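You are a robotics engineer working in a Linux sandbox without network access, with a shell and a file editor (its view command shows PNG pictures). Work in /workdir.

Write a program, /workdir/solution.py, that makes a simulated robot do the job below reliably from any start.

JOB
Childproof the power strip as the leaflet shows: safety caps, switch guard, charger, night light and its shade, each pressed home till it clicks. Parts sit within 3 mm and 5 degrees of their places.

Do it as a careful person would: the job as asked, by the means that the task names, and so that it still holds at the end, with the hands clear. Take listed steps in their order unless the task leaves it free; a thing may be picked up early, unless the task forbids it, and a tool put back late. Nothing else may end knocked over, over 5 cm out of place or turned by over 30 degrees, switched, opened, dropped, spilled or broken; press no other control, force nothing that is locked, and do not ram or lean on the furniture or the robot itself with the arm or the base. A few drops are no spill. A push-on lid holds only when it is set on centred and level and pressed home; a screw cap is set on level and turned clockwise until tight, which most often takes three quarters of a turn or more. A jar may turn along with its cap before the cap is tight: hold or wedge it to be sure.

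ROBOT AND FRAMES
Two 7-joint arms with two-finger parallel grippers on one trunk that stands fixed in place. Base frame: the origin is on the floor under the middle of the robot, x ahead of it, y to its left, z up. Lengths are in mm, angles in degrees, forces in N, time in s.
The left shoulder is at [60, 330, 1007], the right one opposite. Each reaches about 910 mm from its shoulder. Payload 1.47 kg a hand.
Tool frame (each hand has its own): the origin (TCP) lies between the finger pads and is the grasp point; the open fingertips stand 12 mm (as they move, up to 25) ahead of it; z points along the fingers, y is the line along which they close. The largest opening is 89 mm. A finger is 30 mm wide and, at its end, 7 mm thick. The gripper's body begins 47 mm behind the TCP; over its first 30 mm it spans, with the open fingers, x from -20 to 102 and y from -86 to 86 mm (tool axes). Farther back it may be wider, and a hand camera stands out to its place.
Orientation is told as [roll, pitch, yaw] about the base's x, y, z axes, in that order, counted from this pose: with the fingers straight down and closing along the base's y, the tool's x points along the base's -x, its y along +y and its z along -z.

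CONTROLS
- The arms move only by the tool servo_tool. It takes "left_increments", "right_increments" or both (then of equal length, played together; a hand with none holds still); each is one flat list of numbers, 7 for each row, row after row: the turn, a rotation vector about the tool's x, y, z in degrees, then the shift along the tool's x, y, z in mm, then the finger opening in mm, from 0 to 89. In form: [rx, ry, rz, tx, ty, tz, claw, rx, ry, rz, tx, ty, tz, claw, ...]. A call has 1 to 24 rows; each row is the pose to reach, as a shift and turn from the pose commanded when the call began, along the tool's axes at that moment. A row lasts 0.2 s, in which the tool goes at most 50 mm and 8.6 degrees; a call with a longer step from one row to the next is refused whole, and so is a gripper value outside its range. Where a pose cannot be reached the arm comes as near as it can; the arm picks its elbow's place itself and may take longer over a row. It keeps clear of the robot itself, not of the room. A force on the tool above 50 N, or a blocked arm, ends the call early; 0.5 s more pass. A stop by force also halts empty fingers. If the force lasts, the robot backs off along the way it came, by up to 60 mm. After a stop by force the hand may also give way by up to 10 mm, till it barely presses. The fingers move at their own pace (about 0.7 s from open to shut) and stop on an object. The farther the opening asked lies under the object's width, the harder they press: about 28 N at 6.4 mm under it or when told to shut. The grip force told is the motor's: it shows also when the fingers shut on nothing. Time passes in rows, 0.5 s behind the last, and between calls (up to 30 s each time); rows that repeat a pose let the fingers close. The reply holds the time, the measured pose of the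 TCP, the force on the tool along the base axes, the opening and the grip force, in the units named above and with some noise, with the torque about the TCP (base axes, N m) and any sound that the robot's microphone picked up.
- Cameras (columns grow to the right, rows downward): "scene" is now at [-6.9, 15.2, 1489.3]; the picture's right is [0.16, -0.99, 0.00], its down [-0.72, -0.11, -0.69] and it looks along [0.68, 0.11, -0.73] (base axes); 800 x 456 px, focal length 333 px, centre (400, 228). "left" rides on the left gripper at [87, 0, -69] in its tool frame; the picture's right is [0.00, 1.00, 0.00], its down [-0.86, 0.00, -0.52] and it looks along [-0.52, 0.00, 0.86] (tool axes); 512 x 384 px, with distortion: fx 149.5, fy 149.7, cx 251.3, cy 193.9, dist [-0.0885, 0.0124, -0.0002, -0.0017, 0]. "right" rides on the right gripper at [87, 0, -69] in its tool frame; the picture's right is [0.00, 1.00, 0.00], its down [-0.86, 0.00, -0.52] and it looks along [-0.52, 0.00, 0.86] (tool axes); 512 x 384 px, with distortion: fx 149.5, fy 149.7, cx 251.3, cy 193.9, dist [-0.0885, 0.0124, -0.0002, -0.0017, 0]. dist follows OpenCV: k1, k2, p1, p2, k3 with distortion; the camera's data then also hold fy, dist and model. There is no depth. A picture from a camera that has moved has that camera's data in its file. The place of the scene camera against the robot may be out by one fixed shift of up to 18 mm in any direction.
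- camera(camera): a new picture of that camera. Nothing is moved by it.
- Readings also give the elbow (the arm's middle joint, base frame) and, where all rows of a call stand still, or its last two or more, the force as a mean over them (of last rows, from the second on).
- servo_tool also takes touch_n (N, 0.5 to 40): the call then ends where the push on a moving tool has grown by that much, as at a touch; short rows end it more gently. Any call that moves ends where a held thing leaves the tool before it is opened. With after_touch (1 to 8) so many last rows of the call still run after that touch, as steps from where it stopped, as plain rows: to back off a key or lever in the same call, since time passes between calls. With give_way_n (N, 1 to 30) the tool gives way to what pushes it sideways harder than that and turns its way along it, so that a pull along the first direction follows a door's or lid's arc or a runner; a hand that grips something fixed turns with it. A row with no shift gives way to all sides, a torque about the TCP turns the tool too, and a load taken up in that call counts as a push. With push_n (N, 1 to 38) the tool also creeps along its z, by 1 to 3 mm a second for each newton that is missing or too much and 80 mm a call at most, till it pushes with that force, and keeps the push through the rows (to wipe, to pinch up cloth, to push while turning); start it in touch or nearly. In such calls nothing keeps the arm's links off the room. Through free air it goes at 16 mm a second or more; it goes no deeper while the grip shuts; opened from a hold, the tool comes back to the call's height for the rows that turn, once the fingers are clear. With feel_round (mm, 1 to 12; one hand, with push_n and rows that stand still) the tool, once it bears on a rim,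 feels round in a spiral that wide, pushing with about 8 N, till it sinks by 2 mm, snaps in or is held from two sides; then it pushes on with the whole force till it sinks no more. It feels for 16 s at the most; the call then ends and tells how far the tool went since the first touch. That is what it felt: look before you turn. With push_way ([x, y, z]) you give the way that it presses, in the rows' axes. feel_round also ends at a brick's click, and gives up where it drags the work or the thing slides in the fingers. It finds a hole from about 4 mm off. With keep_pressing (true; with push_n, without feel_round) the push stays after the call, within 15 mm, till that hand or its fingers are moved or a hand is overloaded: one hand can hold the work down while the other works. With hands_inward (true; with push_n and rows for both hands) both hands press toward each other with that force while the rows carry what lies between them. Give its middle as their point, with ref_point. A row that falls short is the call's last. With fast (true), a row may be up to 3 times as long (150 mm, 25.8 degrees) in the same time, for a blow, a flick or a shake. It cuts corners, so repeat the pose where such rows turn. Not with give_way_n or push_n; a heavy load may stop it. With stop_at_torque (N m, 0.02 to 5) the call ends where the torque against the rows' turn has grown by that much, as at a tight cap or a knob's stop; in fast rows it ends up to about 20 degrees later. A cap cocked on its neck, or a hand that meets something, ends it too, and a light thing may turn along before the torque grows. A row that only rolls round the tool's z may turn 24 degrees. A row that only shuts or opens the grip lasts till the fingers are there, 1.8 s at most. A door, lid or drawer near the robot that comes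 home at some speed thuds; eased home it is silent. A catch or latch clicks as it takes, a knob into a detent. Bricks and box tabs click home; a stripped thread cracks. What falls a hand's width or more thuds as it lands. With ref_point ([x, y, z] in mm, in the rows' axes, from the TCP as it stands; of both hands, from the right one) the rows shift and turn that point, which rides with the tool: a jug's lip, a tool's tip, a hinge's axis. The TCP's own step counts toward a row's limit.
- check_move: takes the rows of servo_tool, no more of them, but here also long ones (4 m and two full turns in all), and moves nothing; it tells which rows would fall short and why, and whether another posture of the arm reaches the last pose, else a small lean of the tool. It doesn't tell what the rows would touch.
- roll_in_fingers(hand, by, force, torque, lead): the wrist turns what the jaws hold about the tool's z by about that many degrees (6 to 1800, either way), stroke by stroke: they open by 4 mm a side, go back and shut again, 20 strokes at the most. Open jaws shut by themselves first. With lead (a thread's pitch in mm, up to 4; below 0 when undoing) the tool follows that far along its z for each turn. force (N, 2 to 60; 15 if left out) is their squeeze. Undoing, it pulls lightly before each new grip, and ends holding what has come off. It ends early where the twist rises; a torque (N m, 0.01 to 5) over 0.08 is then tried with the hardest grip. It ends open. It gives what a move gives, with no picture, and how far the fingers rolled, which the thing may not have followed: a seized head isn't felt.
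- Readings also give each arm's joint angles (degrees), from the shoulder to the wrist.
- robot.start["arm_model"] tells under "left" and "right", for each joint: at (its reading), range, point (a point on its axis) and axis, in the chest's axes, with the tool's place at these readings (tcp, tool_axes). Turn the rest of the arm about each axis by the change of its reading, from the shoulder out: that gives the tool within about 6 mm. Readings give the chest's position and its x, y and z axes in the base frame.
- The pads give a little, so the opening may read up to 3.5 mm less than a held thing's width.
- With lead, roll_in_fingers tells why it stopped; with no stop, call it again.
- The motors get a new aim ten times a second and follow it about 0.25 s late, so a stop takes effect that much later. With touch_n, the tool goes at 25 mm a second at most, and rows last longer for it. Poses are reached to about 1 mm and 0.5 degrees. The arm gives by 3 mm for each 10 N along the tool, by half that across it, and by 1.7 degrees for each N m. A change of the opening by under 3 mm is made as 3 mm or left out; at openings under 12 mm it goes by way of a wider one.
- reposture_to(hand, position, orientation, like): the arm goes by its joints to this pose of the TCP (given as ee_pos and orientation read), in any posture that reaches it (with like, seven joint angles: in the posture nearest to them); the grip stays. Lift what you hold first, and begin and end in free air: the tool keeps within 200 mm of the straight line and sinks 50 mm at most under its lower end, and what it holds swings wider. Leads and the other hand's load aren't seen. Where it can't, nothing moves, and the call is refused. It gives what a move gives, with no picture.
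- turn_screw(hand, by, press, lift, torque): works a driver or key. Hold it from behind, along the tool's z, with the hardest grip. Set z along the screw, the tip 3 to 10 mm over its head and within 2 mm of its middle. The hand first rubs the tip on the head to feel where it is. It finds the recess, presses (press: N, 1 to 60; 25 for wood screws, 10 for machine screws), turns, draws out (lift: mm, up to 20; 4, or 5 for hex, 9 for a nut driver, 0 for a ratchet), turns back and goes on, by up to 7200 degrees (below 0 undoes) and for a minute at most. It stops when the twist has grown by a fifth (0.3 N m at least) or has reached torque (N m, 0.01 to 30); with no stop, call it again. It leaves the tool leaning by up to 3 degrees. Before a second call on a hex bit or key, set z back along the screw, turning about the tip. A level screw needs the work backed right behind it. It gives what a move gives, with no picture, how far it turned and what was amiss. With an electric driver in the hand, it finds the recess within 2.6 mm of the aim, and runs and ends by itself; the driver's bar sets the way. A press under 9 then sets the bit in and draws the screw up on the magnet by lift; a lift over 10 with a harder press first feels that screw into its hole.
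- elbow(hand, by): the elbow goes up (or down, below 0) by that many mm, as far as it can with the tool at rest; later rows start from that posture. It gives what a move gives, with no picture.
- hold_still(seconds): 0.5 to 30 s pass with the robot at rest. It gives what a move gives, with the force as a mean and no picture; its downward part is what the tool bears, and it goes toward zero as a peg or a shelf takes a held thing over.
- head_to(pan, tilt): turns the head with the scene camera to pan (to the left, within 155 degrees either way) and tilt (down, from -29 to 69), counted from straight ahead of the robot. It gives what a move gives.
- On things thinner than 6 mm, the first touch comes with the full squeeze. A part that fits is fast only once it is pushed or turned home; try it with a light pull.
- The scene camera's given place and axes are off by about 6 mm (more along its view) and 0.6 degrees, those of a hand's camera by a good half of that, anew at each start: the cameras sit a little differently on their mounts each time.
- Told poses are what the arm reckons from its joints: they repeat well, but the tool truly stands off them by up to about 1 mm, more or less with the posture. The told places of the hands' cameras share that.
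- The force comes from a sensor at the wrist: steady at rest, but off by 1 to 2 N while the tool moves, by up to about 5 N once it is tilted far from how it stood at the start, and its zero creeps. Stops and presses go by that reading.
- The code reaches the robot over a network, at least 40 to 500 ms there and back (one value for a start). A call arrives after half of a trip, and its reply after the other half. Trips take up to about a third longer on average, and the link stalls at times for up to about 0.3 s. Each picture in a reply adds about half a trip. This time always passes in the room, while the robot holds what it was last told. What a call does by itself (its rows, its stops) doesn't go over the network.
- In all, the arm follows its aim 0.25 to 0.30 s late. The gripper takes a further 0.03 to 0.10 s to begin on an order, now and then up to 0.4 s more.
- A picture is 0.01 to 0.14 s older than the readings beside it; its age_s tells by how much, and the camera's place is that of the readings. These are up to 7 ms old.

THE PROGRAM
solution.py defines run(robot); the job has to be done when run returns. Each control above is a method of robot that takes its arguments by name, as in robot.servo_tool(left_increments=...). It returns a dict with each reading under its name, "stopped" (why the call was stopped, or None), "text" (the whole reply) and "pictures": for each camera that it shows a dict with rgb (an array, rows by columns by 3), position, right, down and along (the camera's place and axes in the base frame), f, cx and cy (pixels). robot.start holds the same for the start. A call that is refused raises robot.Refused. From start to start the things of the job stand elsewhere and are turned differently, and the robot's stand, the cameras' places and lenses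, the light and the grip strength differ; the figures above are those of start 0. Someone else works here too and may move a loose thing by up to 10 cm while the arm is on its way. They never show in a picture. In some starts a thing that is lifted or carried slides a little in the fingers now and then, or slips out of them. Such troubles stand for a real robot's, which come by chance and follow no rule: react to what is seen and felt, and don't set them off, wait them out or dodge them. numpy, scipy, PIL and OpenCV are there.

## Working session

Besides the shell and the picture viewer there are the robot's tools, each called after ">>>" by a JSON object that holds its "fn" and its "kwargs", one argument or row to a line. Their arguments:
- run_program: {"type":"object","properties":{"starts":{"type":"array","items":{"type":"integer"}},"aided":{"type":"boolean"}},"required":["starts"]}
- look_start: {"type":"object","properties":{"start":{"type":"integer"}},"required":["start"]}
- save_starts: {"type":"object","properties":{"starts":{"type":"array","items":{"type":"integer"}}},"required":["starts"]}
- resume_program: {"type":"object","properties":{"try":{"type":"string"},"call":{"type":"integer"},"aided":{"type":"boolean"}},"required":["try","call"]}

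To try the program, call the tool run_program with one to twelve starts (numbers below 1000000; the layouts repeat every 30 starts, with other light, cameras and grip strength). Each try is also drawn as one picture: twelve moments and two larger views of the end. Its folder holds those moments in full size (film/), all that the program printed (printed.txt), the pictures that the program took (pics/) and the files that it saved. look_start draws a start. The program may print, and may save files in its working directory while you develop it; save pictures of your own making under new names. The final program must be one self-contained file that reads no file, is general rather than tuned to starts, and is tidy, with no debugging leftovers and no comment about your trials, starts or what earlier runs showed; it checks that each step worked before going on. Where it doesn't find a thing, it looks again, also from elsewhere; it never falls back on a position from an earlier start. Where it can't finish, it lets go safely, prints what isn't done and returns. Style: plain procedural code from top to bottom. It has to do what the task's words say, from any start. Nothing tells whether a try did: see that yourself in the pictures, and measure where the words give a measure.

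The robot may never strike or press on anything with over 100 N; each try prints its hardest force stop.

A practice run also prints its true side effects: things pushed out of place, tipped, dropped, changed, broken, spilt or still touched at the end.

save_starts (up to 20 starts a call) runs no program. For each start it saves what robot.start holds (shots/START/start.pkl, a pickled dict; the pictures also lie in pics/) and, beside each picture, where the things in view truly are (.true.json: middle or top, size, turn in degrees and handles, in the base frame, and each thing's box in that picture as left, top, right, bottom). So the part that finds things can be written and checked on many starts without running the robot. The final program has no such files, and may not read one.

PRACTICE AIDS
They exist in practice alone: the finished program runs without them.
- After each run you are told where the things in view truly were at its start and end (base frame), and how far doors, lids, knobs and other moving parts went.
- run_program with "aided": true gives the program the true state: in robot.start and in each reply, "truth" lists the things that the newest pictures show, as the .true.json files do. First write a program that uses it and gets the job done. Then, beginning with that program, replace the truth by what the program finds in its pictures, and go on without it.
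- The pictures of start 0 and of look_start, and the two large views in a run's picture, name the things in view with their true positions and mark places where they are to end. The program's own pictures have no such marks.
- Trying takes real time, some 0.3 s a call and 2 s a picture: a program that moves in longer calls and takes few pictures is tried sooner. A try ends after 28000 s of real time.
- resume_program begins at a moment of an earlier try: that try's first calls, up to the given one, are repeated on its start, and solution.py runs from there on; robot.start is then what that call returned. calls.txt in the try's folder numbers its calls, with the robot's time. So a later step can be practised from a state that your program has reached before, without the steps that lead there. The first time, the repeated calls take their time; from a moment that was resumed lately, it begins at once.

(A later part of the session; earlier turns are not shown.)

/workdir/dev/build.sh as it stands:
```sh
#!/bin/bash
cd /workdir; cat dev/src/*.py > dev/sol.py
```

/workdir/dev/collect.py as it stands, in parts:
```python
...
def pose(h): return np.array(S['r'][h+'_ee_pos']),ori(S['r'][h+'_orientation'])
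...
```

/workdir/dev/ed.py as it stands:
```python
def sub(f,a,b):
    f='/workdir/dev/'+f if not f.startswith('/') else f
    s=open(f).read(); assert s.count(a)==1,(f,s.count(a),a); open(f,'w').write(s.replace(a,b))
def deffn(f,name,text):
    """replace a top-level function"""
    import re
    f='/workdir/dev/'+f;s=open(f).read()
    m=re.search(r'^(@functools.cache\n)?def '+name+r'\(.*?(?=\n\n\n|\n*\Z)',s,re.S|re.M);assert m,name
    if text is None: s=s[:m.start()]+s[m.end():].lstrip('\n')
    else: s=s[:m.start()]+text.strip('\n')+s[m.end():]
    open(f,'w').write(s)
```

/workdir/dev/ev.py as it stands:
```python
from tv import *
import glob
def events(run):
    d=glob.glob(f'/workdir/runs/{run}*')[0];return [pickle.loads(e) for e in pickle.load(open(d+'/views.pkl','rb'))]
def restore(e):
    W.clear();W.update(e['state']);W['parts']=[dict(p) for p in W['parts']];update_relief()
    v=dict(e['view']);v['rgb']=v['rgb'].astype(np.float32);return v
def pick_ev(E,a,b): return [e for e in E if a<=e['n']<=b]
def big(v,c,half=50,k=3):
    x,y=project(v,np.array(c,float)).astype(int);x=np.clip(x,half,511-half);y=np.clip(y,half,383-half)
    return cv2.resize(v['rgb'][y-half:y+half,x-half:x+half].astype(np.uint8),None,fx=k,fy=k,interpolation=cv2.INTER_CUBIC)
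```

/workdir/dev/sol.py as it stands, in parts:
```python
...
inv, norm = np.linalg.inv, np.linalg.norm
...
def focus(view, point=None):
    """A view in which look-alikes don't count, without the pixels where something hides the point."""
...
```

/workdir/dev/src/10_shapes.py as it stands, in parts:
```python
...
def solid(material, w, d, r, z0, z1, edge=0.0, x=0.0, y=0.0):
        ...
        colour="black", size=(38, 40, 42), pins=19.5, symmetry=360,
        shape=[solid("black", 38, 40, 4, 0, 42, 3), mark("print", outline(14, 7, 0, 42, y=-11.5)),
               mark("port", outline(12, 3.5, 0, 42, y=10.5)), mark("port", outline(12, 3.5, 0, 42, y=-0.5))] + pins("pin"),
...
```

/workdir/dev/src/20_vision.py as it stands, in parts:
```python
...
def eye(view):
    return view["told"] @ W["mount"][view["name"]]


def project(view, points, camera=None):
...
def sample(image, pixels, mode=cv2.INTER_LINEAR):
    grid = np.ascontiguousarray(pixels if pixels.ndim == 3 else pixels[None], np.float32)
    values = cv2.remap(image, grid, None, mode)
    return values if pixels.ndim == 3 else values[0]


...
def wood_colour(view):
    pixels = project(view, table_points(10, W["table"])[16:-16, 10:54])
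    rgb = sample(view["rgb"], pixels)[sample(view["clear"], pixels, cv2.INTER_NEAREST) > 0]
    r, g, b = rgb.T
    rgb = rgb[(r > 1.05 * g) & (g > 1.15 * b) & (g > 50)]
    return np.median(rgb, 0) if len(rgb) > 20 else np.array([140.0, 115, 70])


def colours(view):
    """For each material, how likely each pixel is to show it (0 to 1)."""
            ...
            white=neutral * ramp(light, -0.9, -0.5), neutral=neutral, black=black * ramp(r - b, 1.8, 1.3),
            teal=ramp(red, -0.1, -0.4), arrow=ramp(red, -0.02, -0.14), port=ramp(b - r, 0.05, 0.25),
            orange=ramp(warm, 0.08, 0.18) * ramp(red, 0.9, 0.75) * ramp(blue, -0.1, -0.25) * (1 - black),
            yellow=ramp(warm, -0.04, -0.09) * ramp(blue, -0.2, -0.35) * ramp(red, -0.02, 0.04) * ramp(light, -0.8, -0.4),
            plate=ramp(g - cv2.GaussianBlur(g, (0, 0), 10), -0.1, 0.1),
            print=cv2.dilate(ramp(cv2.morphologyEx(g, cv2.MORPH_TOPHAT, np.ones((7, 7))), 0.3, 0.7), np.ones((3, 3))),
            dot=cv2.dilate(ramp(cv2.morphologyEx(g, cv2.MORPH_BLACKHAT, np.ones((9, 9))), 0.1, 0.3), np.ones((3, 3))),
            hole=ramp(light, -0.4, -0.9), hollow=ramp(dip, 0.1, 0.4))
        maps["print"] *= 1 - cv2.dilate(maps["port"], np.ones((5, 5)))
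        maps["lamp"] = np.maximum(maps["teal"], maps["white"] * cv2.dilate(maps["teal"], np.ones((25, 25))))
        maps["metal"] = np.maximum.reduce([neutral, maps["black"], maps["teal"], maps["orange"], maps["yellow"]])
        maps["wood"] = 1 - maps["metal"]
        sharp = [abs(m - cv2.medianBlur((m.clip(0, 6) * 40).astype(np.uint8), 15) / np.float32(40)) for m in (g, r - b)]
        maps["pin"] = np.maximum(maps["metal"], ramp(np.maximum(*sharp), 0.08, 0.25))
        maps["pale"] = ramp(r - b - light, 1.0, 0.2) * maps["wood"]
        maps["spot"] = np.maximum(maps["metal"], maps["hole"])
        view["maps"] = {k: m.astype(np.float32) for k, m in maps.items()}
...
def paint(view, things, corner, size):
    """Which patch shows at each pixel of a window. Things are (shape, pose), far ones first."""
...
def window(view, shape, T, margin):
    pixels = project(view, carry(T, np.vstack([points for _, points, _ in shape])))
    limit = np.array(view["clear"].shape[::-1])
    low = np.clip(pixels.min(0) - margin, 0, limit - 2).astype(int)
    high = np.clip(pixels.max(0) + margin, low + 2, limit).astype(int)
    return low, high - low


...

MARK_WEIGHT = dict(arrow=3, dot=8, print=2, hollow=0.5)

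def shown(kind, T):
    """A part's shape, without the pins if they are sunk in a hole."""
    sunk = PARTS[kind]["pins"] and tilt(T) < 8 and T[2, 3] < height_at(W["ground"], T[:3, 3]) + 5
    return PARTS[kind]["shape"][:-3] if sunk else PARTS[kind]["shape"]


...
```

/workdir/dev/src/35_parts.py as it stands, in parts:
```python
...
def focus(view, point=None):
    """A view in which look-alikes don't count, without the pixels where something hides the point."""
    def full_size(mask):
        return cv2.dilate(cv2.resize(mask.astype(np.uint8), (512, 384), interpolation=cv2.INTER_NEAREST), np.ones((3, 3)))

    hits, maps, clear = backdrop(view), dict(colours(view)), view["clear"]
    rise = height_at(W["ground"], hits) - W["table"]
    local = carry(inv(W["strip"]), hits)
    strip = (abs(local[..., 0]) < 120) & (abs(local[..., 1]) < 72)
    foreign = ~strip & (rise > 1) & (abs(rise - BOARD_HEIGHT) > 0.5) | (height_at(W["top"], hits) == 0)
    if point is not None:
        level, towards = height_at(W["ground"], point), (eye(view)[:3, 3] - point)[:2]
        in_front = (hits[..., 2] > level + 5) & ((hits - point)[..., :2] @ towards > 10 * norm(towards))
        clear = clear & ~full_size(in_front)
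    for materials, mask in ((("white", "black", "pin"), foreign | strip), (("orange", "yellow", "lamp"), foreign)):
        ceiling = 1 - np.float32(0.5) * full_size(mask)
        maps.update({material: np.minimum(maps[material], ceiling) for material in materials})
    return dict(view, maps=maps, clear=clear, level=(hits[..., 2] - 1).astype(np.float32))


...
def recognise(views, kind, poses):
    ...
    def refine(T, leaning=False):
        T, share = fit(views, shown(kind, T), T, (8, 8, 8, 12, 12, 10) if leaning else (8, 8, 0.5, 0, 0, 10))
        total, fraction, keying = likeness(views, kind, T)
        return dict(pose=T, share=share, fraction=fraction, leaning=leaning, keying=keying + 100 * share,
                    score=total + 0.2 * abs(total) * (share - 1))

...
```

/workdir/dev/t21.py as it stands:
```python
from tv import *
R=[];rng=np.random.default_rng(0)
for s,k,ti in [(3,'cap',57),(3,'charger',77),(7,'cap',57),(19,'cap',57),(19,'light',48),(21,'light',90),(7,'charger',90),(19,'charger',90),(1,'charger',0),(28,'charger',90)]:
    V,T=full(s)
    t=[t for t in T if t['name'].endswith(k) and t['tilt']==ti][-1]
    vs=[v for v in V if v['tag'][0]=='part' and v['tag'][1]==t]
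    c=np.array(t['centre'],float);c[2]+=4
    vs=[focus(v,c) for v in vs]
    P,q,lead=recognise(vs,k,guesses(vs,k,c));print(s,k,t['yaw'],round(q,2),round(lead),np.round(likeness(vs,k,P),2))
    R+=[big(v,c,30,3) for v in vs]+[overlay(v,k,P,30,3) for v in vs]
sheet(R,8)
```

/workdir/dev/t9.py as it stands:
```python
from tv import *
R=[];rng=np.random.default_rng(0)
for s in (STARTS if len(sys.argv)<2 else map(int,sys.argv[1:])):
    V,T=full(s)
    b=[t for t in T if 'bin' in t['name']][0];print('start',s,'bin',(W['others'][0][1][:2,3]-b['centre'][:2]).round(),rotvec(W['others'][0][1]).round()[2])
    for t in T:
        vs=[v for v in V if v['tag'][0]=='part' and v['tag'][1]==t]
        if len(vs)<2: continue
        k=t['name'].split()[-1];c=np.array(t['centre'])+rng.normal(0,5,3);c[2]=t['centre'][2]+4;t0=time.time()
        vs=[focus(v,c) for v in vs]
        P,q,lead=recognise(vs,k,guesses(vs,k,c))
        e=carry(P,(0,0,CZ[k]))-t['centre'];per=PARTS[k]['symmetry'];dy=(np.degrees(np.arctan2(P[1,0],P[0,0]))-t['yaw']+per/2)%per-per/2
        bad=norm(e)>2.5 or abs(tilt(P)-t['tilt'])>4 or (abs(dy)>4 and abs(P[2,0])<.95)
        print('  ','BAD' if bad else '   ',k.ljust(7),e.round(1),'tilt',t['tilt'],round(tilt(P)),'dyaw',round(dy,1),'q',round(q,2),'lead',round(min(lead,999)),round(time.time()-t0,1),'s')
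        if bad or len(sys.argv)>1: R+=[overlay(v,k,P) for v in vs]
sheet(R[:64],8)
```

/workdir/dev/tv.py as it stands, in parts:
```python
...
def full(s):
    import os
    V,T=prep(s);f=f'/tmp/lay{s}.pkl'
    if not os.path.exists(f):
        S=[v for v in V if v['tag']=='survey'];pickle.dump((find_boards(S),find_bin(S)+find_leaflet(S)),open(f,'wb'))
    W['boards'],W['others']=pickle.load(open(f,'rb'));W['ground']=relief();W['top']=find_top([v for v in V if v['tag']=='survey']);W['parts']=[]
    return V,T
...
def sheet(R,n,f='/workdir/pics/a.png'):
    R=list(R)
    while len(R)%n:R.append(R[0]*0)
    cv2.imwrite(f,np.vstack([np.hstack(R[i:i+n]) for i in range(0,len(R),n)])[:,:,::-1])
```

View /workdir/pics/a.png

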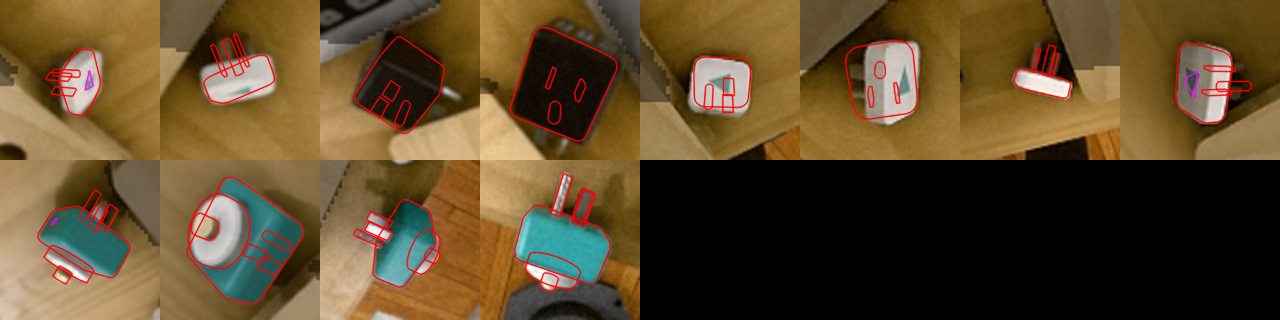

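```bash
cd /workdir/dev; python - <<'E'
from ed import *
deffn('src/20_vision.py','likeness','''
def likeness(views, kind, T):
    """How well the colours bear out a part's pose.

    Returns a sum over its pixels, the share of its body that agrees (-1 to 1)
    and the evidence of its marks and pins alone in square mm.
    """
    shape, body, marks, keying, area = shown(kind, T), 0.0, 0.0, 0.0, 1e-6
    for view in views:
        (x, y), (w, h) = window(view, shape, T, 1)
        ids, drawn = paint(view, [(shape, T)], (x, y), (w, h))
        ids *= view["clear"][y:y + h, x:x + w]
        pixel_area = (norm(eye(view)[:3, 3] - T[:3, 3]) / view["focal"][0]) ** 2
        for number, (*_, index) in enumerate(drawn[1:], 1):
            (material, points, normal), covered = shape[index], ids == number
            is_pin, is_mark = points[:, 2].min() < 0, normal is not None
            own, any_part = ((2 * colours(view)[m][y:y + h, x:x + w][covered] - 1).sum()
                             for m in ("pin" if is_pin else material, "metal"))
            own *= MARK_WEIGHT.get(material, 1)
            body += any_part if is_mark else own
            marks += own * is_mark
            keying += own * pixel_area * (is_mark or is_pin)
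            area += covered.sum()
    return body + marks, body / area, keying
''')
E
sed -i 's/from tv import/from ev import/' t21.py; bash build.sh; python t21.py
```

```text
3 cap 50.0 0.4 50 [1054.33    0.91  224.2 ]
3 charger -4.0 0.63 7 [3036.37    0.93  306.18]
7 cap -45.0 0.8 92 [1683.99    0.81  275.68]
19 cap 142.0 0.54 1 [1098.88    0.74  406.63]
19 light -80.0 0.83 4 [3060.09    0.83  203.04]
21 light 13.0 0.8 240 [2292.18    0.8   589.48]
7 charger 47.0 0.73 1 [2805.4     0.73  335.07]
19 charger 172.0 0.69 4 [2530.99    0.69  333.4 ]
1 charger -83.0 0.42 447 [2621.06    0.42  759.73]
28 charger -106.0 0.71 15 [2526.39    0.71  407.85]
```

View /workdir/pics/a.png

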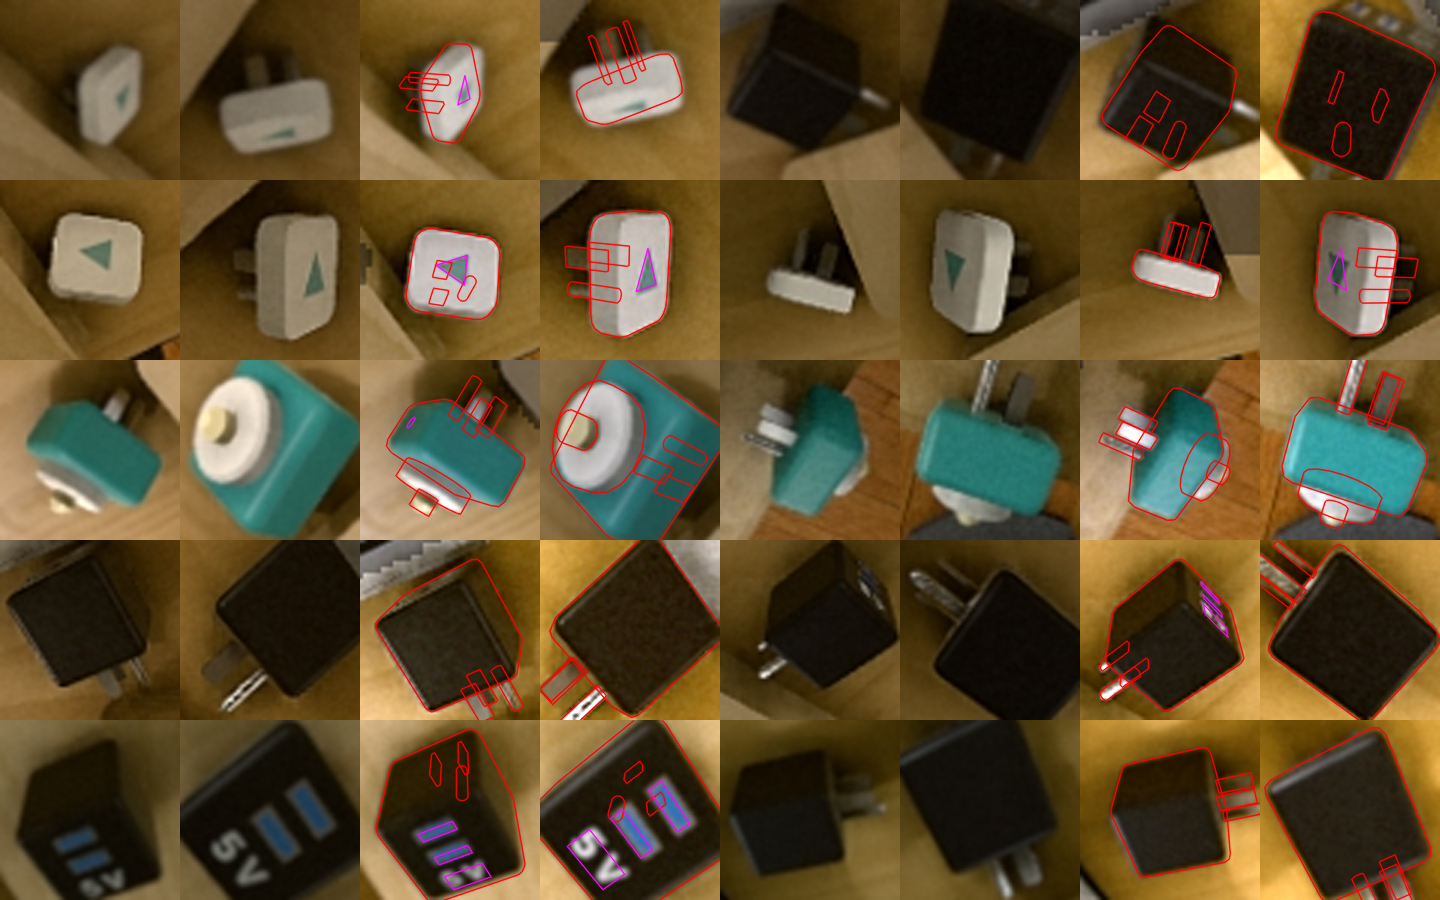

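```bash
cd /workdir/dev; cat > t22.py <<'E'
from ev import *
R=[]
for s in (1,13,16,21):
    V,T=full(s);k='charger'
    t=[t for t in T if t['name'].endswith(k)][-1]
    vs=[v for v in V if v['tag'][0]=='part' and v['tag'][1]==t]
    c=np.array(t['centre'],float);c[2]+=4
    vs=[focus(v,c) for v in vs]
    for v in vs: R+=[big(v,c,40,2),big(dict(v,rgb=np.dstack([v['maps'][k] for k in('black','metal','port')])*255*(.5+.5*v['clear'][...,None])),c,40,2)];print(wood_colour(v),sample(v['rgb'],project(v,c[None]+[8,8,27])))
sheet(R,8)
E
python t22.py
```

```text
[125.34 101.65  58.03] [[39.27 41.72 37.47]]
[121.06  97.98  56.45] [[26.56 22.98 13.03]]
[126.36  99.21  56.46] [[16.03 12.06  4.15]]
[127.92 101.78  59.1 ] [[16.38 11.62  1.25]]
[166.62 132.79  83.95] [[30.26 27.15 17.83]]
[150.75 118.7   72.55] [[20.38 14.77  7.23]]
[126.03 106.84  67.09] [[55.13 59.09 57.84]]
[98.62 82.09 47.9 ] [[13.12 10.16  4.53]]
```

View /workdir/pics/a.png

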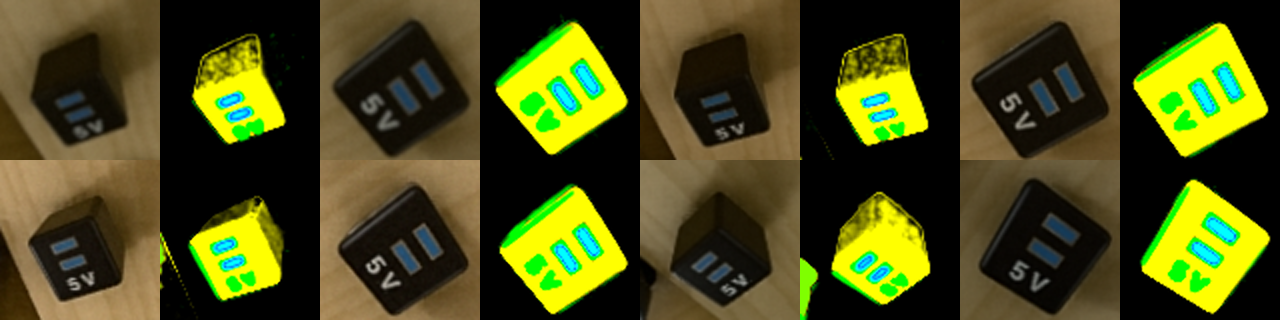

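```bash
cd /workdir/dev; python - <<'E'
from ed import *
sub('src/10_shapes.py','solid("black", 38, 40, 4, 0, 42, 3)','solid("dark", 38, 40, 4, 0, 42, 3)')
sub('src/20_vision.py','''        maps["print"] *= 1''','''        maps["dark"] = 0.7 * black + 0.3 * maps["black"]
        maps["print"] *= 1''')
sub('src/35_parts.py','("white", "black", "pin")','("white", "black", "dark", "pin")')
deffn('src/20_vision.py','likeness','''
def likeness(views, kind, T):
    """How well the colours bear out a part's pose.

    Returns a sum over its pixels, the share of its body that agrees (-1 to 1)
    and the evidence of its marks and pins alone in square mm.
    """
    shape, body, marks, keying, area = shown(kind, T), 0.0, 0.0, 0.0, 1e-6
    for view in views:
        (x, y), (w, h) = window(view, shape, T, 1)
        ids, drawn = paint(view, [(shape, T)], (x, y), (w, h))
        ids *= view["clear"][y:y + h, x:x + w]
        beside = cv2.dilate(paint(view, [(shape[:1], T)], (x, y), (w, h))[0], np.ones((3, 3))) == 0
        pixel_area = (norm(eye(view)[:3, 3] - T[:3, 3]) / view["focal"][0]) ** 2
        for number, (*_, index) in enumerate(drawn[1:], 1):
            material, points, normal = shape[index]
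            is_pin, is_mark = points[:, 2].min() < 0, normal is not None
            covered = (ids == number) & (beside | ~is_pin)
            own, any_part = ((2 * colours(view)[m][y:y + h, x:x + w][covered] - 1).sum()
                             for m in ("pin" if is_pin else material, "metal"))
            own *= MARK_WEIGHT.get(material, 1)
            body += any_part if is_mark else own
            marks += own * is_mark
            keying += own * pixel_area * (is_mark or is_pin)
            area += covered.sum()
    return body + marks, body / area, keying
''')
sub('src/20_vision.py','MARK_WEIGHT = dict(arrow=3,','MARK_WEIGHT = dict(arrow=4,')
E
bash build.sh; python t9.py 2>&1 | cut -c1-110 | awk '/BAD|start|charger|light/ || $(NF-2)<80' | grep -v shade
```

```text
start 0 bin [1. 1.] -0.0
       cap     [-0.4  0.9  0.1] tilt 57 57 dyaw -0.1 q 0.87 lead 42 0.6 s
       charger [-0.4  0.3  0.6] tilt 90 90 dyaw 2.9 q 0.78 lead 45 0.6 s
       light   [-0.5  0.4  0.7] tilt 46 46 dyaw 0.9 q 0.82 lead 239 0.9 s
start 1 bin [2. 1.] 0.0
       cap     [0.1 1.4 0.7] tilt 57 57 dyaw -0.3 q 0.74 lead 63 0.7 s
   BAD cap     [0.9 0.6 0. ] tilt 55 57 dyaw -85.3 q 0.47 lead 31 0.7 s
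       charger [0.5 0.  0.2] tilt 0 0 dyaw 0.3 q 0.49 lead 999 0.6 s
       light   [-0.2  1.   0.1] tilt 90 90 dyaw -179.5 q 0.86 lead 78 0.9 s
start 3 bin [-0. -1.] -0.0
   BAD cap     [ 1.9 -1.2  0.2] tilt 55 57 dyaw 103.9 q 0.47 lead 125 0.8 s
   BAD cap     [0.1 0.4 3.4] tilt 57 67 dyaw -80.8 q 0.37 lead 56 0.8 s
   BAD charger [-5.  -0.2 -5.2] tilt 77 90 dyaw 35.3 q 0.58 lead 5 0.6 s
       light   [ 0.1 -0.1  0.5] tilt 46 46 dyaw -0.2 q 0.81 lead 223 0.9 s
start 7 bin [ 0. -0.] -180.0
       charger [-0.3 -0.5  0.1] tilt 90 90 dyaw -40.3 q 0.78 lead 80 0.6 s
       light   [-0.6 -0.3 -0.2] tilt 90 90 dyaw 0.4 q 0.83 lead 400 0.9 s
start 13 bin [ 0. -1.] 0.0
       cap     [-0.1 -0.   0.2] tilt 57 57 dyaw -0.6 q 0.71 lead 62 0.7 s
       cap     [-0.4 -0.4 -0.1] tilt 57 57 dyaw 0.1 q 0.85 lead 32 0.6 s
       charger [-0.3 -0.9 -0.2] tilt 0 0 dyaw 0.4 q 0.58 lead 999 0.5 s
       light   [-0.   0.4 -0.4] tilt 90 90 dyaw 13.3 q 0.87 lead 97 0.9 s
start 16 bin [ 1. -1.] -0.0
       cap     [0.6 0.1 0.7] tilt 55 55 dyaw 0.6 q 0.88 lead 75 0.6 s
       charger [ 0.5 -0.8  0.1] tilt 0 1 dyaw -0.1 q 0.49 lead 999 0.6 s
       light   [ 0.6 -0.9  0.3] tilt 0 0 dyaw -0.0 q 0.86 lead 8 0.9 s
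start 19 bin [1. 0.] 0.0
       cap     [ 1.  -0.3  0.2] tilt 57 57 dyaw -0.5 q 0.89 lead 74 0.6 s
       cap     [ 0.2 -0.1 -0.1] tilt 57 57 dyaw -1.1 q 0.65 lead 9 0.7 s
       charger [ 0.  -0.3 -0.2] tilt 90 90 dyaw -0.5 q 0.78 lead 107 0.5 s
   BAD light   [ 0.4  0.1 -0.1] tilt 48 48 dyaw -179.3 q 0.84 lead 6 0.9 s
start 21 bin [ 3. -1.] 1.0
       cap     [ 1.2  0.8 -0.1] tilt 57 57 dyaw 0.0 q 0.83 lead 17 0.6 s
   BAD cap     [1.3 1.7 0.1] tilt 57 57 dyaw -175.5 q 0.55 lead 13 0.6 s
       cap     [0.2 0.4 0. ] tilt 57 57 dyaw 2.0 q 0.74 lead 30 0.6 s
       charger [ 0.5 -0.1  0.1] tilt 0 0 dyaw -0.2 q 0.6 lead 733 0.5 s
       light   [ 1.   0.8 -0.8] tilt 90 90 dyaw 166.2 q 0.8 lead 242 0.9 s
start 24 bin [1. 1.] 0.0
       cap     [-0.2  0.4  0.2] tilt 57 57 dyaw -0.7 q 0.77 lead 42 0.6 s
       charger [ 0.6 -0.3  0.2] tilt 0 0 dyaw -0.2 q 0.56 lead 999 0.5 s
       light   [0.3 0.1 1. ] tilt 135 135 dyaw 0.7 q 0.87 lead 40 0.8 s
start 28 bin [-1. -0.] -0.0
       cap     [-0.7 -0.2  0.5] tilt 57 57 dyaw 0.8 q 0.83 lead 35 0.6 s
       charger [-0.7 -1.2 -0.1] tilt 90 90 dyaw 12.0 q 0.76 lead 25 0.5 s
       light   [-0.3 -0.6 -0. ] tilt 90 90 dyaw 39.1 q 0.83 lead 185 0.9 s
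```

```bash
cd /workdir/dev; python - <<'E'
from ed import *
deffn('src/20_vision.py','likeness','''
def likeness(views, kind, T):
    """How well the colours bear out a part's pose.

    Returns a sum over its pixels, the share of its body that agrees (-1 to 1)
    and the evidence of its marks and pins alone in square mm.
    """
    shape, body, marks, keying, area = shown(kind, T), 0.0, 0.0, 0.0, 1e-6
    for view in views:
        (x, y), (w, h) = window(view, shape, T, 3)
        ids, drawn = paint(view, [(shape, T)], (x, y), (w, h))
        clear = view["clear"][y:y + h, x:x + w] > 0
        votes = {material: image[y:y + h, x:x + w] for material, image in colours(view).items()}
        pixel_area, prongs = (norm(eye(view)[:3, 3] - T[:3, 3]) / view["focal"][0]) ** 2, np.zeros_like(clear)
        for number, (*_, index) in enumerate(drawn[1:], 1):
            (material, points, normal), covered = shape[index], (ids == number) & clear
            if points[:, 2].min() < 0:
                prongs, material = prongs | covered, "pin"
            elif normal is not None:
                own = MARK_WEIGHT.get(material, 1) * (2 * votes[material][covered] - 1).sum()
                marks, keying, material = marks + own, keying + own * pixel_area, "metal"
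            body += (2 * votes[material][covered] - 1).sum()
            area += covered.sum()
        if prongs.any():
            beside = clear & (cv2.dilate(paint(view, [(shape[:1], T)], (x, y), (w, h))[0], np.ones((3, 3))) == 0)
            between = beside & ~prongs & (cv2.dilate(np.uint8(prongs), np.ones((5, 5))) > 0)
            if between.any():
                keying += (votes["pin"][prongs & beside] - votes["pin"][between].mean() - 0.15).sum() * 2 * pixel_area
    return body + marks, body / area, keying
''')
sub('src/35_parts.py','keying + 100 * share','keying + 200 * share')
E
bash build.sh; python t9.py 2>&1 | cut -c1-110 | awk '/BAD|start|charger|light/ || $(NF-2)<80' | grep -v shade
```

```text
start 0 bin [1. 1.] -0.0
       cap     [-0.4  0.9  0.1] tilt 57 57 dyaw -0.1 q 0.87 lead 73 0.6 s
   BAD charger [11.7  9.7 -1.8] tilt 90 90 dyaw -3.6 q 0.71 lead 10 0.5 s
       light   [-0.5  0.4  0.7] tilt 46 46 dyaw 0.9 q 0.82 lead 282 0.8 s
start 1 bin [2. 1.] 0.0
       cap     [0.1 1.4 0.7] tilt 57 57 dyaw -0.3 q 0.74 lead 44 0.7 s
       charger [0.5 0.  0.2] tilt 0 0 dyaw 0.3 q 0.49 lead 765 0.6 s
       light   [-0.2  1.   0.1] tilt 90 90 dyaw -179.5 q 0.86 lead 49 0.8 s
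start 3 bin [-0. -1.] -0.0
       cap     [ 0.  -1.   0.6] tilt 55 55 dyaw 0.1 q 0.74 lead 26 0.6 s
       cap     [-0.2 -0.5  0.1] tilt 57 57 dyaw -0.2 q 0.69 lead 14 0.7 s
   BAD charger [-5.  -0.2 -5.2] tilt 77 90 dyaw -144.7 q 0.58 lead 34 0.5 s
       light   [ 0.1 -0.1  0.5] tilt 46 46 dyaw -0.2 q 0.81 lead 268 0.8 s
start 7 bin [ 0. -0.] -180.0
       charger [-0.3 -0.5  0.1] tilt 90 90 dyaw -40.3 q 0.77 lead 110 0.5 s
       light   [-0.6 -0.3 -0.2] tilt 90 90 dyaw 0.4 q 0.83 lead 352 0.9 s
start 13 bin [ 0. -1.] 0.0
       cap     [-0.1 -0.   0.2] tilt 57 57 dyaw -0.6 q 0.71 lead 77 0.7 s
       cap     [-0.4 -0.4 -0.1] tilt 57 57 dyaw 0.1 q 0.85 lead 35 0.6 s
       charger [-0.3 -0.9 -0.2] tilt 0 0 dyaw 0.4 q 0.58 lead 723 0.5 s
       light   [-0.   0.4 -0.4] tilt 90 90 dyaw 13.3 q 0.87 lead 110 0.8 s
start 16 bin [ 1. -1.] -0.0
       charger [ 0.5 -0.8  0.1] tilt 0 1 dyaw -0.1 q 0.49 lead 781 0.6 s
       light   [ 0.6 -0.9  0.3] tilt 0 0 dyaw -0.0 q 0.86 lead 8 0.9 s
start 19 bin [1. 0.] 0.0
       cap     [ 0.9 -0.3  0.2] tilt 57 57 dyaw -0.8 q 0.88 lead 40 0.6 s
       cap     [ 0.2 -0.1 -0.1] tilt 57 57 dyaw -1.1 q 0.65 lead 44 0.7 s
       charger [ 0.  -0.3 -0.2] tilt 90 90 dyaw -0.5 q 0.78 lead 10 0.5 s
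   BAD light   [ 0.4  0.1 -0.1] tilt 48 48 dyaw -179.3 q 0.84 lead 41 0.8 s
start 21 bin [ 3. -1.] 1.0
       cap     [ 1.2  0.8 -0.1] tilt 57 57 dyaw 0.0 q 0.83 lead 29 0.6 s
       cap     [ 0.7  1.  -0.2] tilt 57 57 dyaw 0.3 q 0.81 lead 63 0.6 s
       charger [ 0.5 -0.1  0.1] tilt 0 0 dyaw -0.2 q 0.6 lead 734 0.5 s
   BAD light   [ 0.6  0.7 -2.6] tilt 90 90 dyaw -94.6 q 0.82 lead 239 0.9 s
start 24 bin [1. 1.] 0.0
       charger [ 0.6 -0.3  0.2] tilt 0 0 dyaw -0.2 q 0.56 lead 759 0.5 s
       light   [0.3 0.1 1. ] tilt 135 135 dyaw 0.7 q 0.88 lead 94 0.8 s
start 28 bin [-1. -0.] -0.0
       cap     [-0.7 -0.2  0.5] tilt 57 57 dyaw 0.8 q 0.83 lead 28 0.6 s
       charger [-0.7 -1.2 -0.1] tilt 90 90 dyaw 12.0 q 0.76 lead 106 0.5 s
       light   [-0.3 -0.6 -0. ] tilt 90 90 dyaw 39.1 q 0.83 lead 167 0.8 s
```

```bash
cd /workdir; grep -n -i -B6 -A14 'left the\|slip\|thud' runs/013_start2/log.txt | cut -c1-250 | head -60; grep -o '\] w [0-9.]* [a-z].*' runs/013_start2/log.txt | sed 's/[0-9.]\+/N/g' | sort | uniq -c | sort -rn | head
```

```text
      2 ] w N snap  
      1 ] w N snap  N (right hand): the force on the tool passed its limit at N N (the readings are from after the stop) 
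      1 ] w N snap  N (right hand): it sank and bears again, or is held from two sides [[N, -N, -N]]
      1 ] w N snap  N (left hand): it sank and bears again, or is held from two sides [[N, N, -N]]
```

```bash
cd /workdir; grep -n 'w 0\.\|w -0\|no longer\|lost' runs/013_start2/log.txt | cut -c1-260 | head -8;  sed 's/^.* w [0-9.-]* //' runs/013_start2/log.txt | grep hand | sed 's/[0-9.]\+/N/g' | sort | uniq -c | sort -rn | head -8; grep -n -A12 ' c272 ' runs/013_start2/log.txt | cut -c1-250 | head -70 | tail -50
```

```text
38: 141.2 c77   . servo r {'touch_n': 4} [593.5, -19.4, 825.9] [-0.6, -0.8, -92.4] F [-0.2 -0.1  1.2] w 0.0   15 (right hand): the force on the tool changed by as much as was asked 
40: 144.8 c78   . servo r {} [593.7, -19.2, 825.8] [-0.5, -0.7, -92.3] F [-2.  -1.3  5.5] w 0.0   
41: 145.7 c79   . servo r {} [593.5, -19.3, 825.7] [-0.2, -0.4, -92.3] F [-0.2 -0.5  7.9] w 0.0   
42: 146.7 c80   . servo r {} [593.5, -19.2, 825.6] [-0.1, -0.4, -92.3] F [-2.4 -2.1 13. ] w 0.0   
43: 147.6 c81   . servo r {} [593.4, -19.3, 825.6] [0.1, -0.4, -92.3] F [-2.3 -1.5 16.3] w 0.0   
44: 148.5 c82   . servo r {} [593.3, -19.3, 825.6] [0.4, -0.3, -92.3] F [ 0.   0.1 18.7] w 0.0   
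45: 149.4 c83   . servo r {} [593.2, -19.3, 825.5] [0.5, -0.3, -92.4] F [-2.4 -1.6 23.8] w 0.0   
46: 150.4 c84   . servo r {} [593.1, -19.4, 825.4] [0.6, -0.1, -92.4] F [-1.3 -0.5 25.6] w 0.0   
     17   N (left hand): the force on the tool changed by as much as was asked 
      7   N (right hand): the force on the tool changed by as much as was asked 
      3   N (left hand): it sank and bears again, or is held from two sides [[-N, -N, -N]]
      1 snap  N (right hand): the force on the tool passed its limit at N N (the readings are from after the stop) 
      1 snap  N (right hand): it sank and bears again, or is held from two sides [[N, -N, -N]]
      1 snap  N (left hand): it sank and bears again, or is held from two sides [[N, N, -N]]
      1   N (right hand): it sank and bears again, or is held from two sides [[N, N, -N]]
      1   N (right hand): it sank and bears again, or is held from two sides [[-N, N, -N]]
```

```bash
cd /workdir; sed 's/^.* w [0-9.-]* //' runs/013_start2/log.txt | grep hand | sed 's/[0-9.]\+/N/g' | sort | uniq -c | sort -rn | tail -n +9; grep -n 'repos' runs/013_start2/log.txt | grep -v REFUSED | cut -c1-260 | head; grep -n 'find_parts' runs/013_start2/log.txt | cut -c1-200 | sed -n 6,12p
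```

```text
462: 853.2 c619  >find_parts ['light', '1.24 light@[648.5 389.6 772.7] y83 t0']
490: 941.0 c655  >find_parts ['light', '1.25 light@[650.4 385.  772.6] y84 t1']
491: 944.8 c657  >find_parts ['light', '1.26 light@[651.1 387.3 772.6] y84 t1']
492: 948.9 c659  >find_parts ['light', '1.03 light@[650.3 384.9 772.6] y83 t1']
493: 957.6 c664  >find_parts ['light', '0.97 light@[652.6 386.1 772.1] y-94 t4']
494: 962.0 c666  >find_parts ['light', '0.70 light@[650.5 386.6 773.6] y80 t1']
495: 965.6 c668  >find_parts ['light', '1.28 light@[651.  387.2 772.6] y84 t1']
```

```bash
cd /workdir; sed -n 250,330p runs/013_start2/log.txt | grep -v 'REFUSED\|no way' | cut -c1-220 | tail -32; grep -n 'width\| w [0-9]\.[0-9]' runs/013_start2/log.txt | cut -c1-200 | grep -v 'w 0.0' | head
```

```text
 538.5 c382 >plan GOAL left cost 3.6 lean 57>0 w36 to [651.7  46.2 786.2]
 538.5 c382 pick 
 546.9 c389  . servo l {'touch_n': 4} [493.2, 193.2, 768.9] [-0.2, 57.0, -154.7] F [1.1 0.7 0.7] w 51.6   
 549.2 c389  >lower 0.1
 551.7 c391 >pick True cap@[516.5 204.2 752. ] y-154 t57 ERR[ 0.5 -0.8 -0. ] dy-0 dt0 w 35.9
 551.7 c391 install [-30. -34.   0.]
 554.6 c397  >travel FAILED left [651.8  46.2 857.6] at [421.  215.9 978.9]
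 554.6 c397 >install False
 554.6 c397 put_down 
 557.7 c400  . servo l {'touch_n': 3} [493.3, 193.2, 771.9] [-0.1, 57.2, -154.4] F [1.3 0.7 1. ] w 35.9   11 (left hand): the force on the tool changed by as much as was asked 
 560.7 c400  >lower 3.0
 563.0 c402 inspect cap
 571.4 c408 >inspect True cap@[515.2 203.  751.7] y-154 t57 ERR[ 0.2 -1.  -0.3] dy-0 dt0 q0.88 sure True views 2
 571.4 c408 >plan GOAL left cost 3.6 lean 57>0 w36 to [651.7  46.2 786.2]
 571.4 c408 pick 
 580.0 c415  . servo l {'touch_n': 4} [492.1, 192.2, 768.6] [0.0, 56.9, -154.1] F [1.1 0.5 0.4] w 51.6   
 582.3 c415  >lower 0.1
 585.1 c417 >pick True cap@[515.2 203.1 751.7] y-154 t57 ERR[ 0.2 -0.9 -0.3] dy-0 dt0 w 35.9
 585.1 c417 install [-30. -34.   0.]
 588.1 c423  >travel FAILED left [651.8  46.2 857.5] at [ 403.1  219.9 1038.3]
 588.1 c423 >install False
 588.1 c423 put_down 
 591.4 c426  . servo l {'touch_n': 3} [492.1, 191.3, 771.8] [0.1, 56.7, -153.9] F [1.3 0.6 0.9] w 35.9   11 (left hand): the force on the tool changed by as much as was asked 
 594.5 c426  >lower 3.2
 596.8 c428 inspect cap
 605.2 c434 >inspect True cap@[514.2 201.  751.7] y-154 t57 ERR[ 0.2 -1.  -0.3] dy-0 dt0 q0.87 sure True views 2
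 605.2 c434 >plan GOAL left cost 3.6 lean 57>0 w36 to [651.7  46.2 786.2]
 605.2 c434 pick 
 614.0 c441  . servo l {'touch_n': 4} [491.5, 190.2, 768.4] [0.2, 57.0, -154.0] F [1.4 0.8 0.4] w 52.1   
 616.3 c441  >lower -0.1
 618.5 c443 >pick True cap@[514.2 201.1 751.7] y-154 t57 ERR[ 0.2 -0.9 -0.3] dy-0 dt0 w 35.9
 618.5 c443 install [-30. -34.   0.]
```

```bash
cd /workdir; grep -v 'REFUSED\|no way' runs/013_start2/log.txt | cut -c1-200 | awk '$1>618 && $1<700' | head -40; grep -i 'slip\|lost\|left ' runs/013_start2/calls.txt | head -3; sed -n 1,3p runs/013_start2/calls.txt | cut -c1-200
```

```text
 618.5 c443 >pick True cap@[514.2 201.1 751.7] y-154 t57 ERR[ 0.2 -0.9 -0.3] dy-0 dt0 w 35.9
 618.5 c443 install [-30. -34.   0.]
 621.6 c449  >travel FAILED left [651.9  46.2 857.1] at [ 402.2  218.6 1037.9]
 621.6 c449 >install False
 621.6 c449 put_down 
 624.8 c452  . servo l {'touch_n': 3} [491.2, 189.7, 768.4] [-0.4, 57.2, -154.4] F [1.4 0.6 0.2] w 35.9   
 627.8 c452  >lower 0.0
 630.0 c454 inspect cap
 638.3 c460 >inspect True cap@[514.3 200.4 751.9] y-154 t57 ERR[ 0.3 -0.6 -0.1] dy0 dt0 q0.87 sure True views 2
 638.3 c460 >plan GOAL left cost 3.6 lean 57>0 w36 to [651.7  46.2 786.2]
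 638.3 c460 pick 
 646.7 c467  . servo l {'touch_n': 4} [491.0, 189.5, 768.8] [0.0, 56.8, -153.7] F [1.7 0.5 0.3] w 52.1   
 649.0 c467  >lower 0.1
 651.9 c469 >pick True cap@[514.3 200.4 751.9] y-154 t57 ERR[ 0.3 -0.6 -0.1] dy0 dt0 w 35.9
 651.9 c469 install [-30. -34.   0.]
 654.8 c475  >travel FAILED left [651.8  46.2 857.8] at [419.8 212.  978.6]
 654.8 c475 >install False
 654.8 c475 put_down 
 657.8 c478  . servo l {'touch_n': 3} [491.1, 189.1, 769.3] [0.3, 56.7, -153.7] F [1.8 0.6 0.4] w 35.9   
 660.7 c478  >lower 0.4
 663.0 c480 inspect cap
 671.1 c486 >inspect True cap@[514.9 199.8 751.7] y-154 t57 ERR[ 0.9 -0.2 -0.3] dy-0 dt0 q0.92 sure True views 2
 671.1 c486 >plan GOAL left cost 3.6 lean 57>0 w36 to [651.7  46.2 786.2]
 671.1 c486 pick 
 679.9 c493  . servo l {'touch_n': 4} [491.2, 188.7, 768.4] [0.1, 57.0, -154.1] F [1.6 0.9 0.4] w 52.1   
 682.2 c493  >lower -0.1
 685.6 c495 >pick True cap@[514.9 199.8 751.7] y-154 t57 ERR[ 0.9 -0.2 -0.3] dy-0 dt0 w 35.9
 685.6 c495 install [-30. -34.   0.]
 688.4 c501  >travel FAILED left [651.4  46.2 857.7] at [419.8 211.9 978.3]
 688.4 c501 >install False
 688.4 c501 put_down 
 691.4 c504  . servo l {'touch_n': 3} [491.2, 188.7, 768.4] [-0.1, 57.1, -154.1] F [1.6 1.  1. ] w 35.9   
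 694.3 c504  >lower 0.1
 696.6 c506 inspect cap
1 3.9 s reposture_to
2 7.4 s reposture_to
3 7.6 s camera
```

```bash
cd /workdir; grep -h -i 'left the\|slip\|no longer\|out of the' runs/01[456]*/printed.txt runs/01[456]*/log.txt 2>/dev/null | cut -c1-400 | head -5; tail -5 runs/016_start2/printed.txt | cut -c1-300;  tail -12 runs/015_start2/printed.txt | cut -c1-300; tail -12 runs/014_start2/printed.txt | cut -c1-300
```

```text
  NO [ 12.9 -21.6 -16.7 139.8  15.5  34.2 -22.4] [ 523.   332.9 1019.6] 31
  NO [ 16.  -17.3 -11.7 140.5  26.7  21.2 -23.9] [ 556.5  281.2 1022.7] 39
  NO [ 19.1 -13.   -6.8 141.1  37.8   8.1 -25.4] [ 575.7  241.1 1019.6] 46
  NO [ 22.2  -8.7  -1.8 141.8  49.   -4.9 -26.8] [ 580.8  213.7 1009.1] 50
  ok [ 25.3  -4.4   3.2 142.5  60.2 -18.  -28.3] [ 22.4  -4.6   5.8 143.1  58.  -17.8 -26.3] [571.5 198.7 992.1] 53 219.7
  NO [  3.6 -34.5 -31.7 137.7 -18.1  73.4 -18. ] [329.8 520.4 999.9] 0
  ok [ 34.6   8.5  18.2 144.6  93.8 -57.1 -32.7] [ 33.    8.6  19.9 144.9  93.4 -57.5 -32.2] [459.3 211.2 939.6] 57 221.6
  NO [  3.6 -34.5 -31.7 137.7 -18.1  73.4 -18. ] [329.8 520.4 999.9] 0
  ok [ 26.9  -2.2   5.7 142.9  65.8 -24.5 -29. ] [ 22.   -2.   10.8 142.6  66.7 -24.6 -29.5] [561.3 195.4 982. ] 54 223.4
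  ok [ 19.1 -13.   -6.8 141.1  37.8   8.1 -25.4] [ 18.6 -13.   -6.2 141.1  38.4   8.2 -25.7] [ 575.7  241.1 1019.6] 46 224.9
  ok [ 11.4 -23.8 -19.2 139.4   9.9  40.8 -21.7] [ 10.8 -23.6 -18.7 139.3  10.7  40.9 -22.5] [ 500.6  362.3 1016.4] 27 227.3
  ok [  3.6 -34.5 -31.7 137.7 -18.1  73.4 -18. ] [  3.7 -34.7 -31.7 137.8 -18.1  73.3 -17.8] [329.8 520.4 999.9] 0 228.8
from [ 34.6   8.5  18.2 144.6  93.8 -57.1 -32.7] to [  3.6 -34.5 -31.7 137.7 -18.1  73.4 -18. ] dev 144 sink 0 elbow [ 127.   264.1 1289.1] wrist [ 254.3   76.8 1021. ]
   it found no way there; nothing moved
from [ 34.6   8.5  18.2 144.6  93.8 -57.1 -32.7] to [  3.6 -34.5 -31.7 137.7 -18.1  73.4 -18. ] dev 144 sink 0 elbow [ 127.   264.1 1289.1] wrist [ 254.3   76.8 1021. ]
   it found no way there; nothing moved
from [ 34.6   8.5  18.2 144.6  93.8 -57.1 -32.7] to [ 41.5 -24.4  -7.2 154.5 -81.9  48.6 117. ] dev 225 sink 26 elbow [ 127.   264.1 1289.1] wrist [ 254.3   76.8 1021. ]
   it found no way there; nothing moved
from [ 34.6   8.5  18.2 144.6  93.8 -57.1 -32.7] to [  3.7  13.9  43.3 132.6  91.1 -59.9 -45. ] dev 4 sink 0 elbow [ 127.   264.1 1289.1] wrist [ 254.3   76.8 1021. ]
  ok [  5.2  13.6  41.7 132.5  91.5 -59.5 -45.3] 218.7
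from [  5.2  13.6  41.7 132.5  91.5 -59.5 -45.3] to [-48.8  21.2  82.9 127.7  83.4 -59.3 -63. ] dev 13 sink 0 elbow [ 164.  286. 1282.] wrist [ 324.5   67.2 1059.7]
  ok [-47.7  18.   80.6 127.7  85.1 -56.3 -62.9] 220.6
from [-47.7  18.   80.6 127.7  85.1 -56.3 -62.9] to [  3.6 -34.5 -31.7 137.7 -18.1  73.4 -18. ] dev 78 sink 0 elbow [ 165.   368.1 1283.1] wrist [ 399.5  159.5 1126.1]
   it found no way there; nothing moved
```

```bash
cd /workdir; grep -n -i 'stop\|left\|thud' runs/015_start2/printed.txt runs/016_start2/printed.txt runs/014_start2/printed.txt| cut -c1-300 | head; grep -rl 'thud' runs/*/printed.txt runs/*/log.txt
```

```text
(no output)
```

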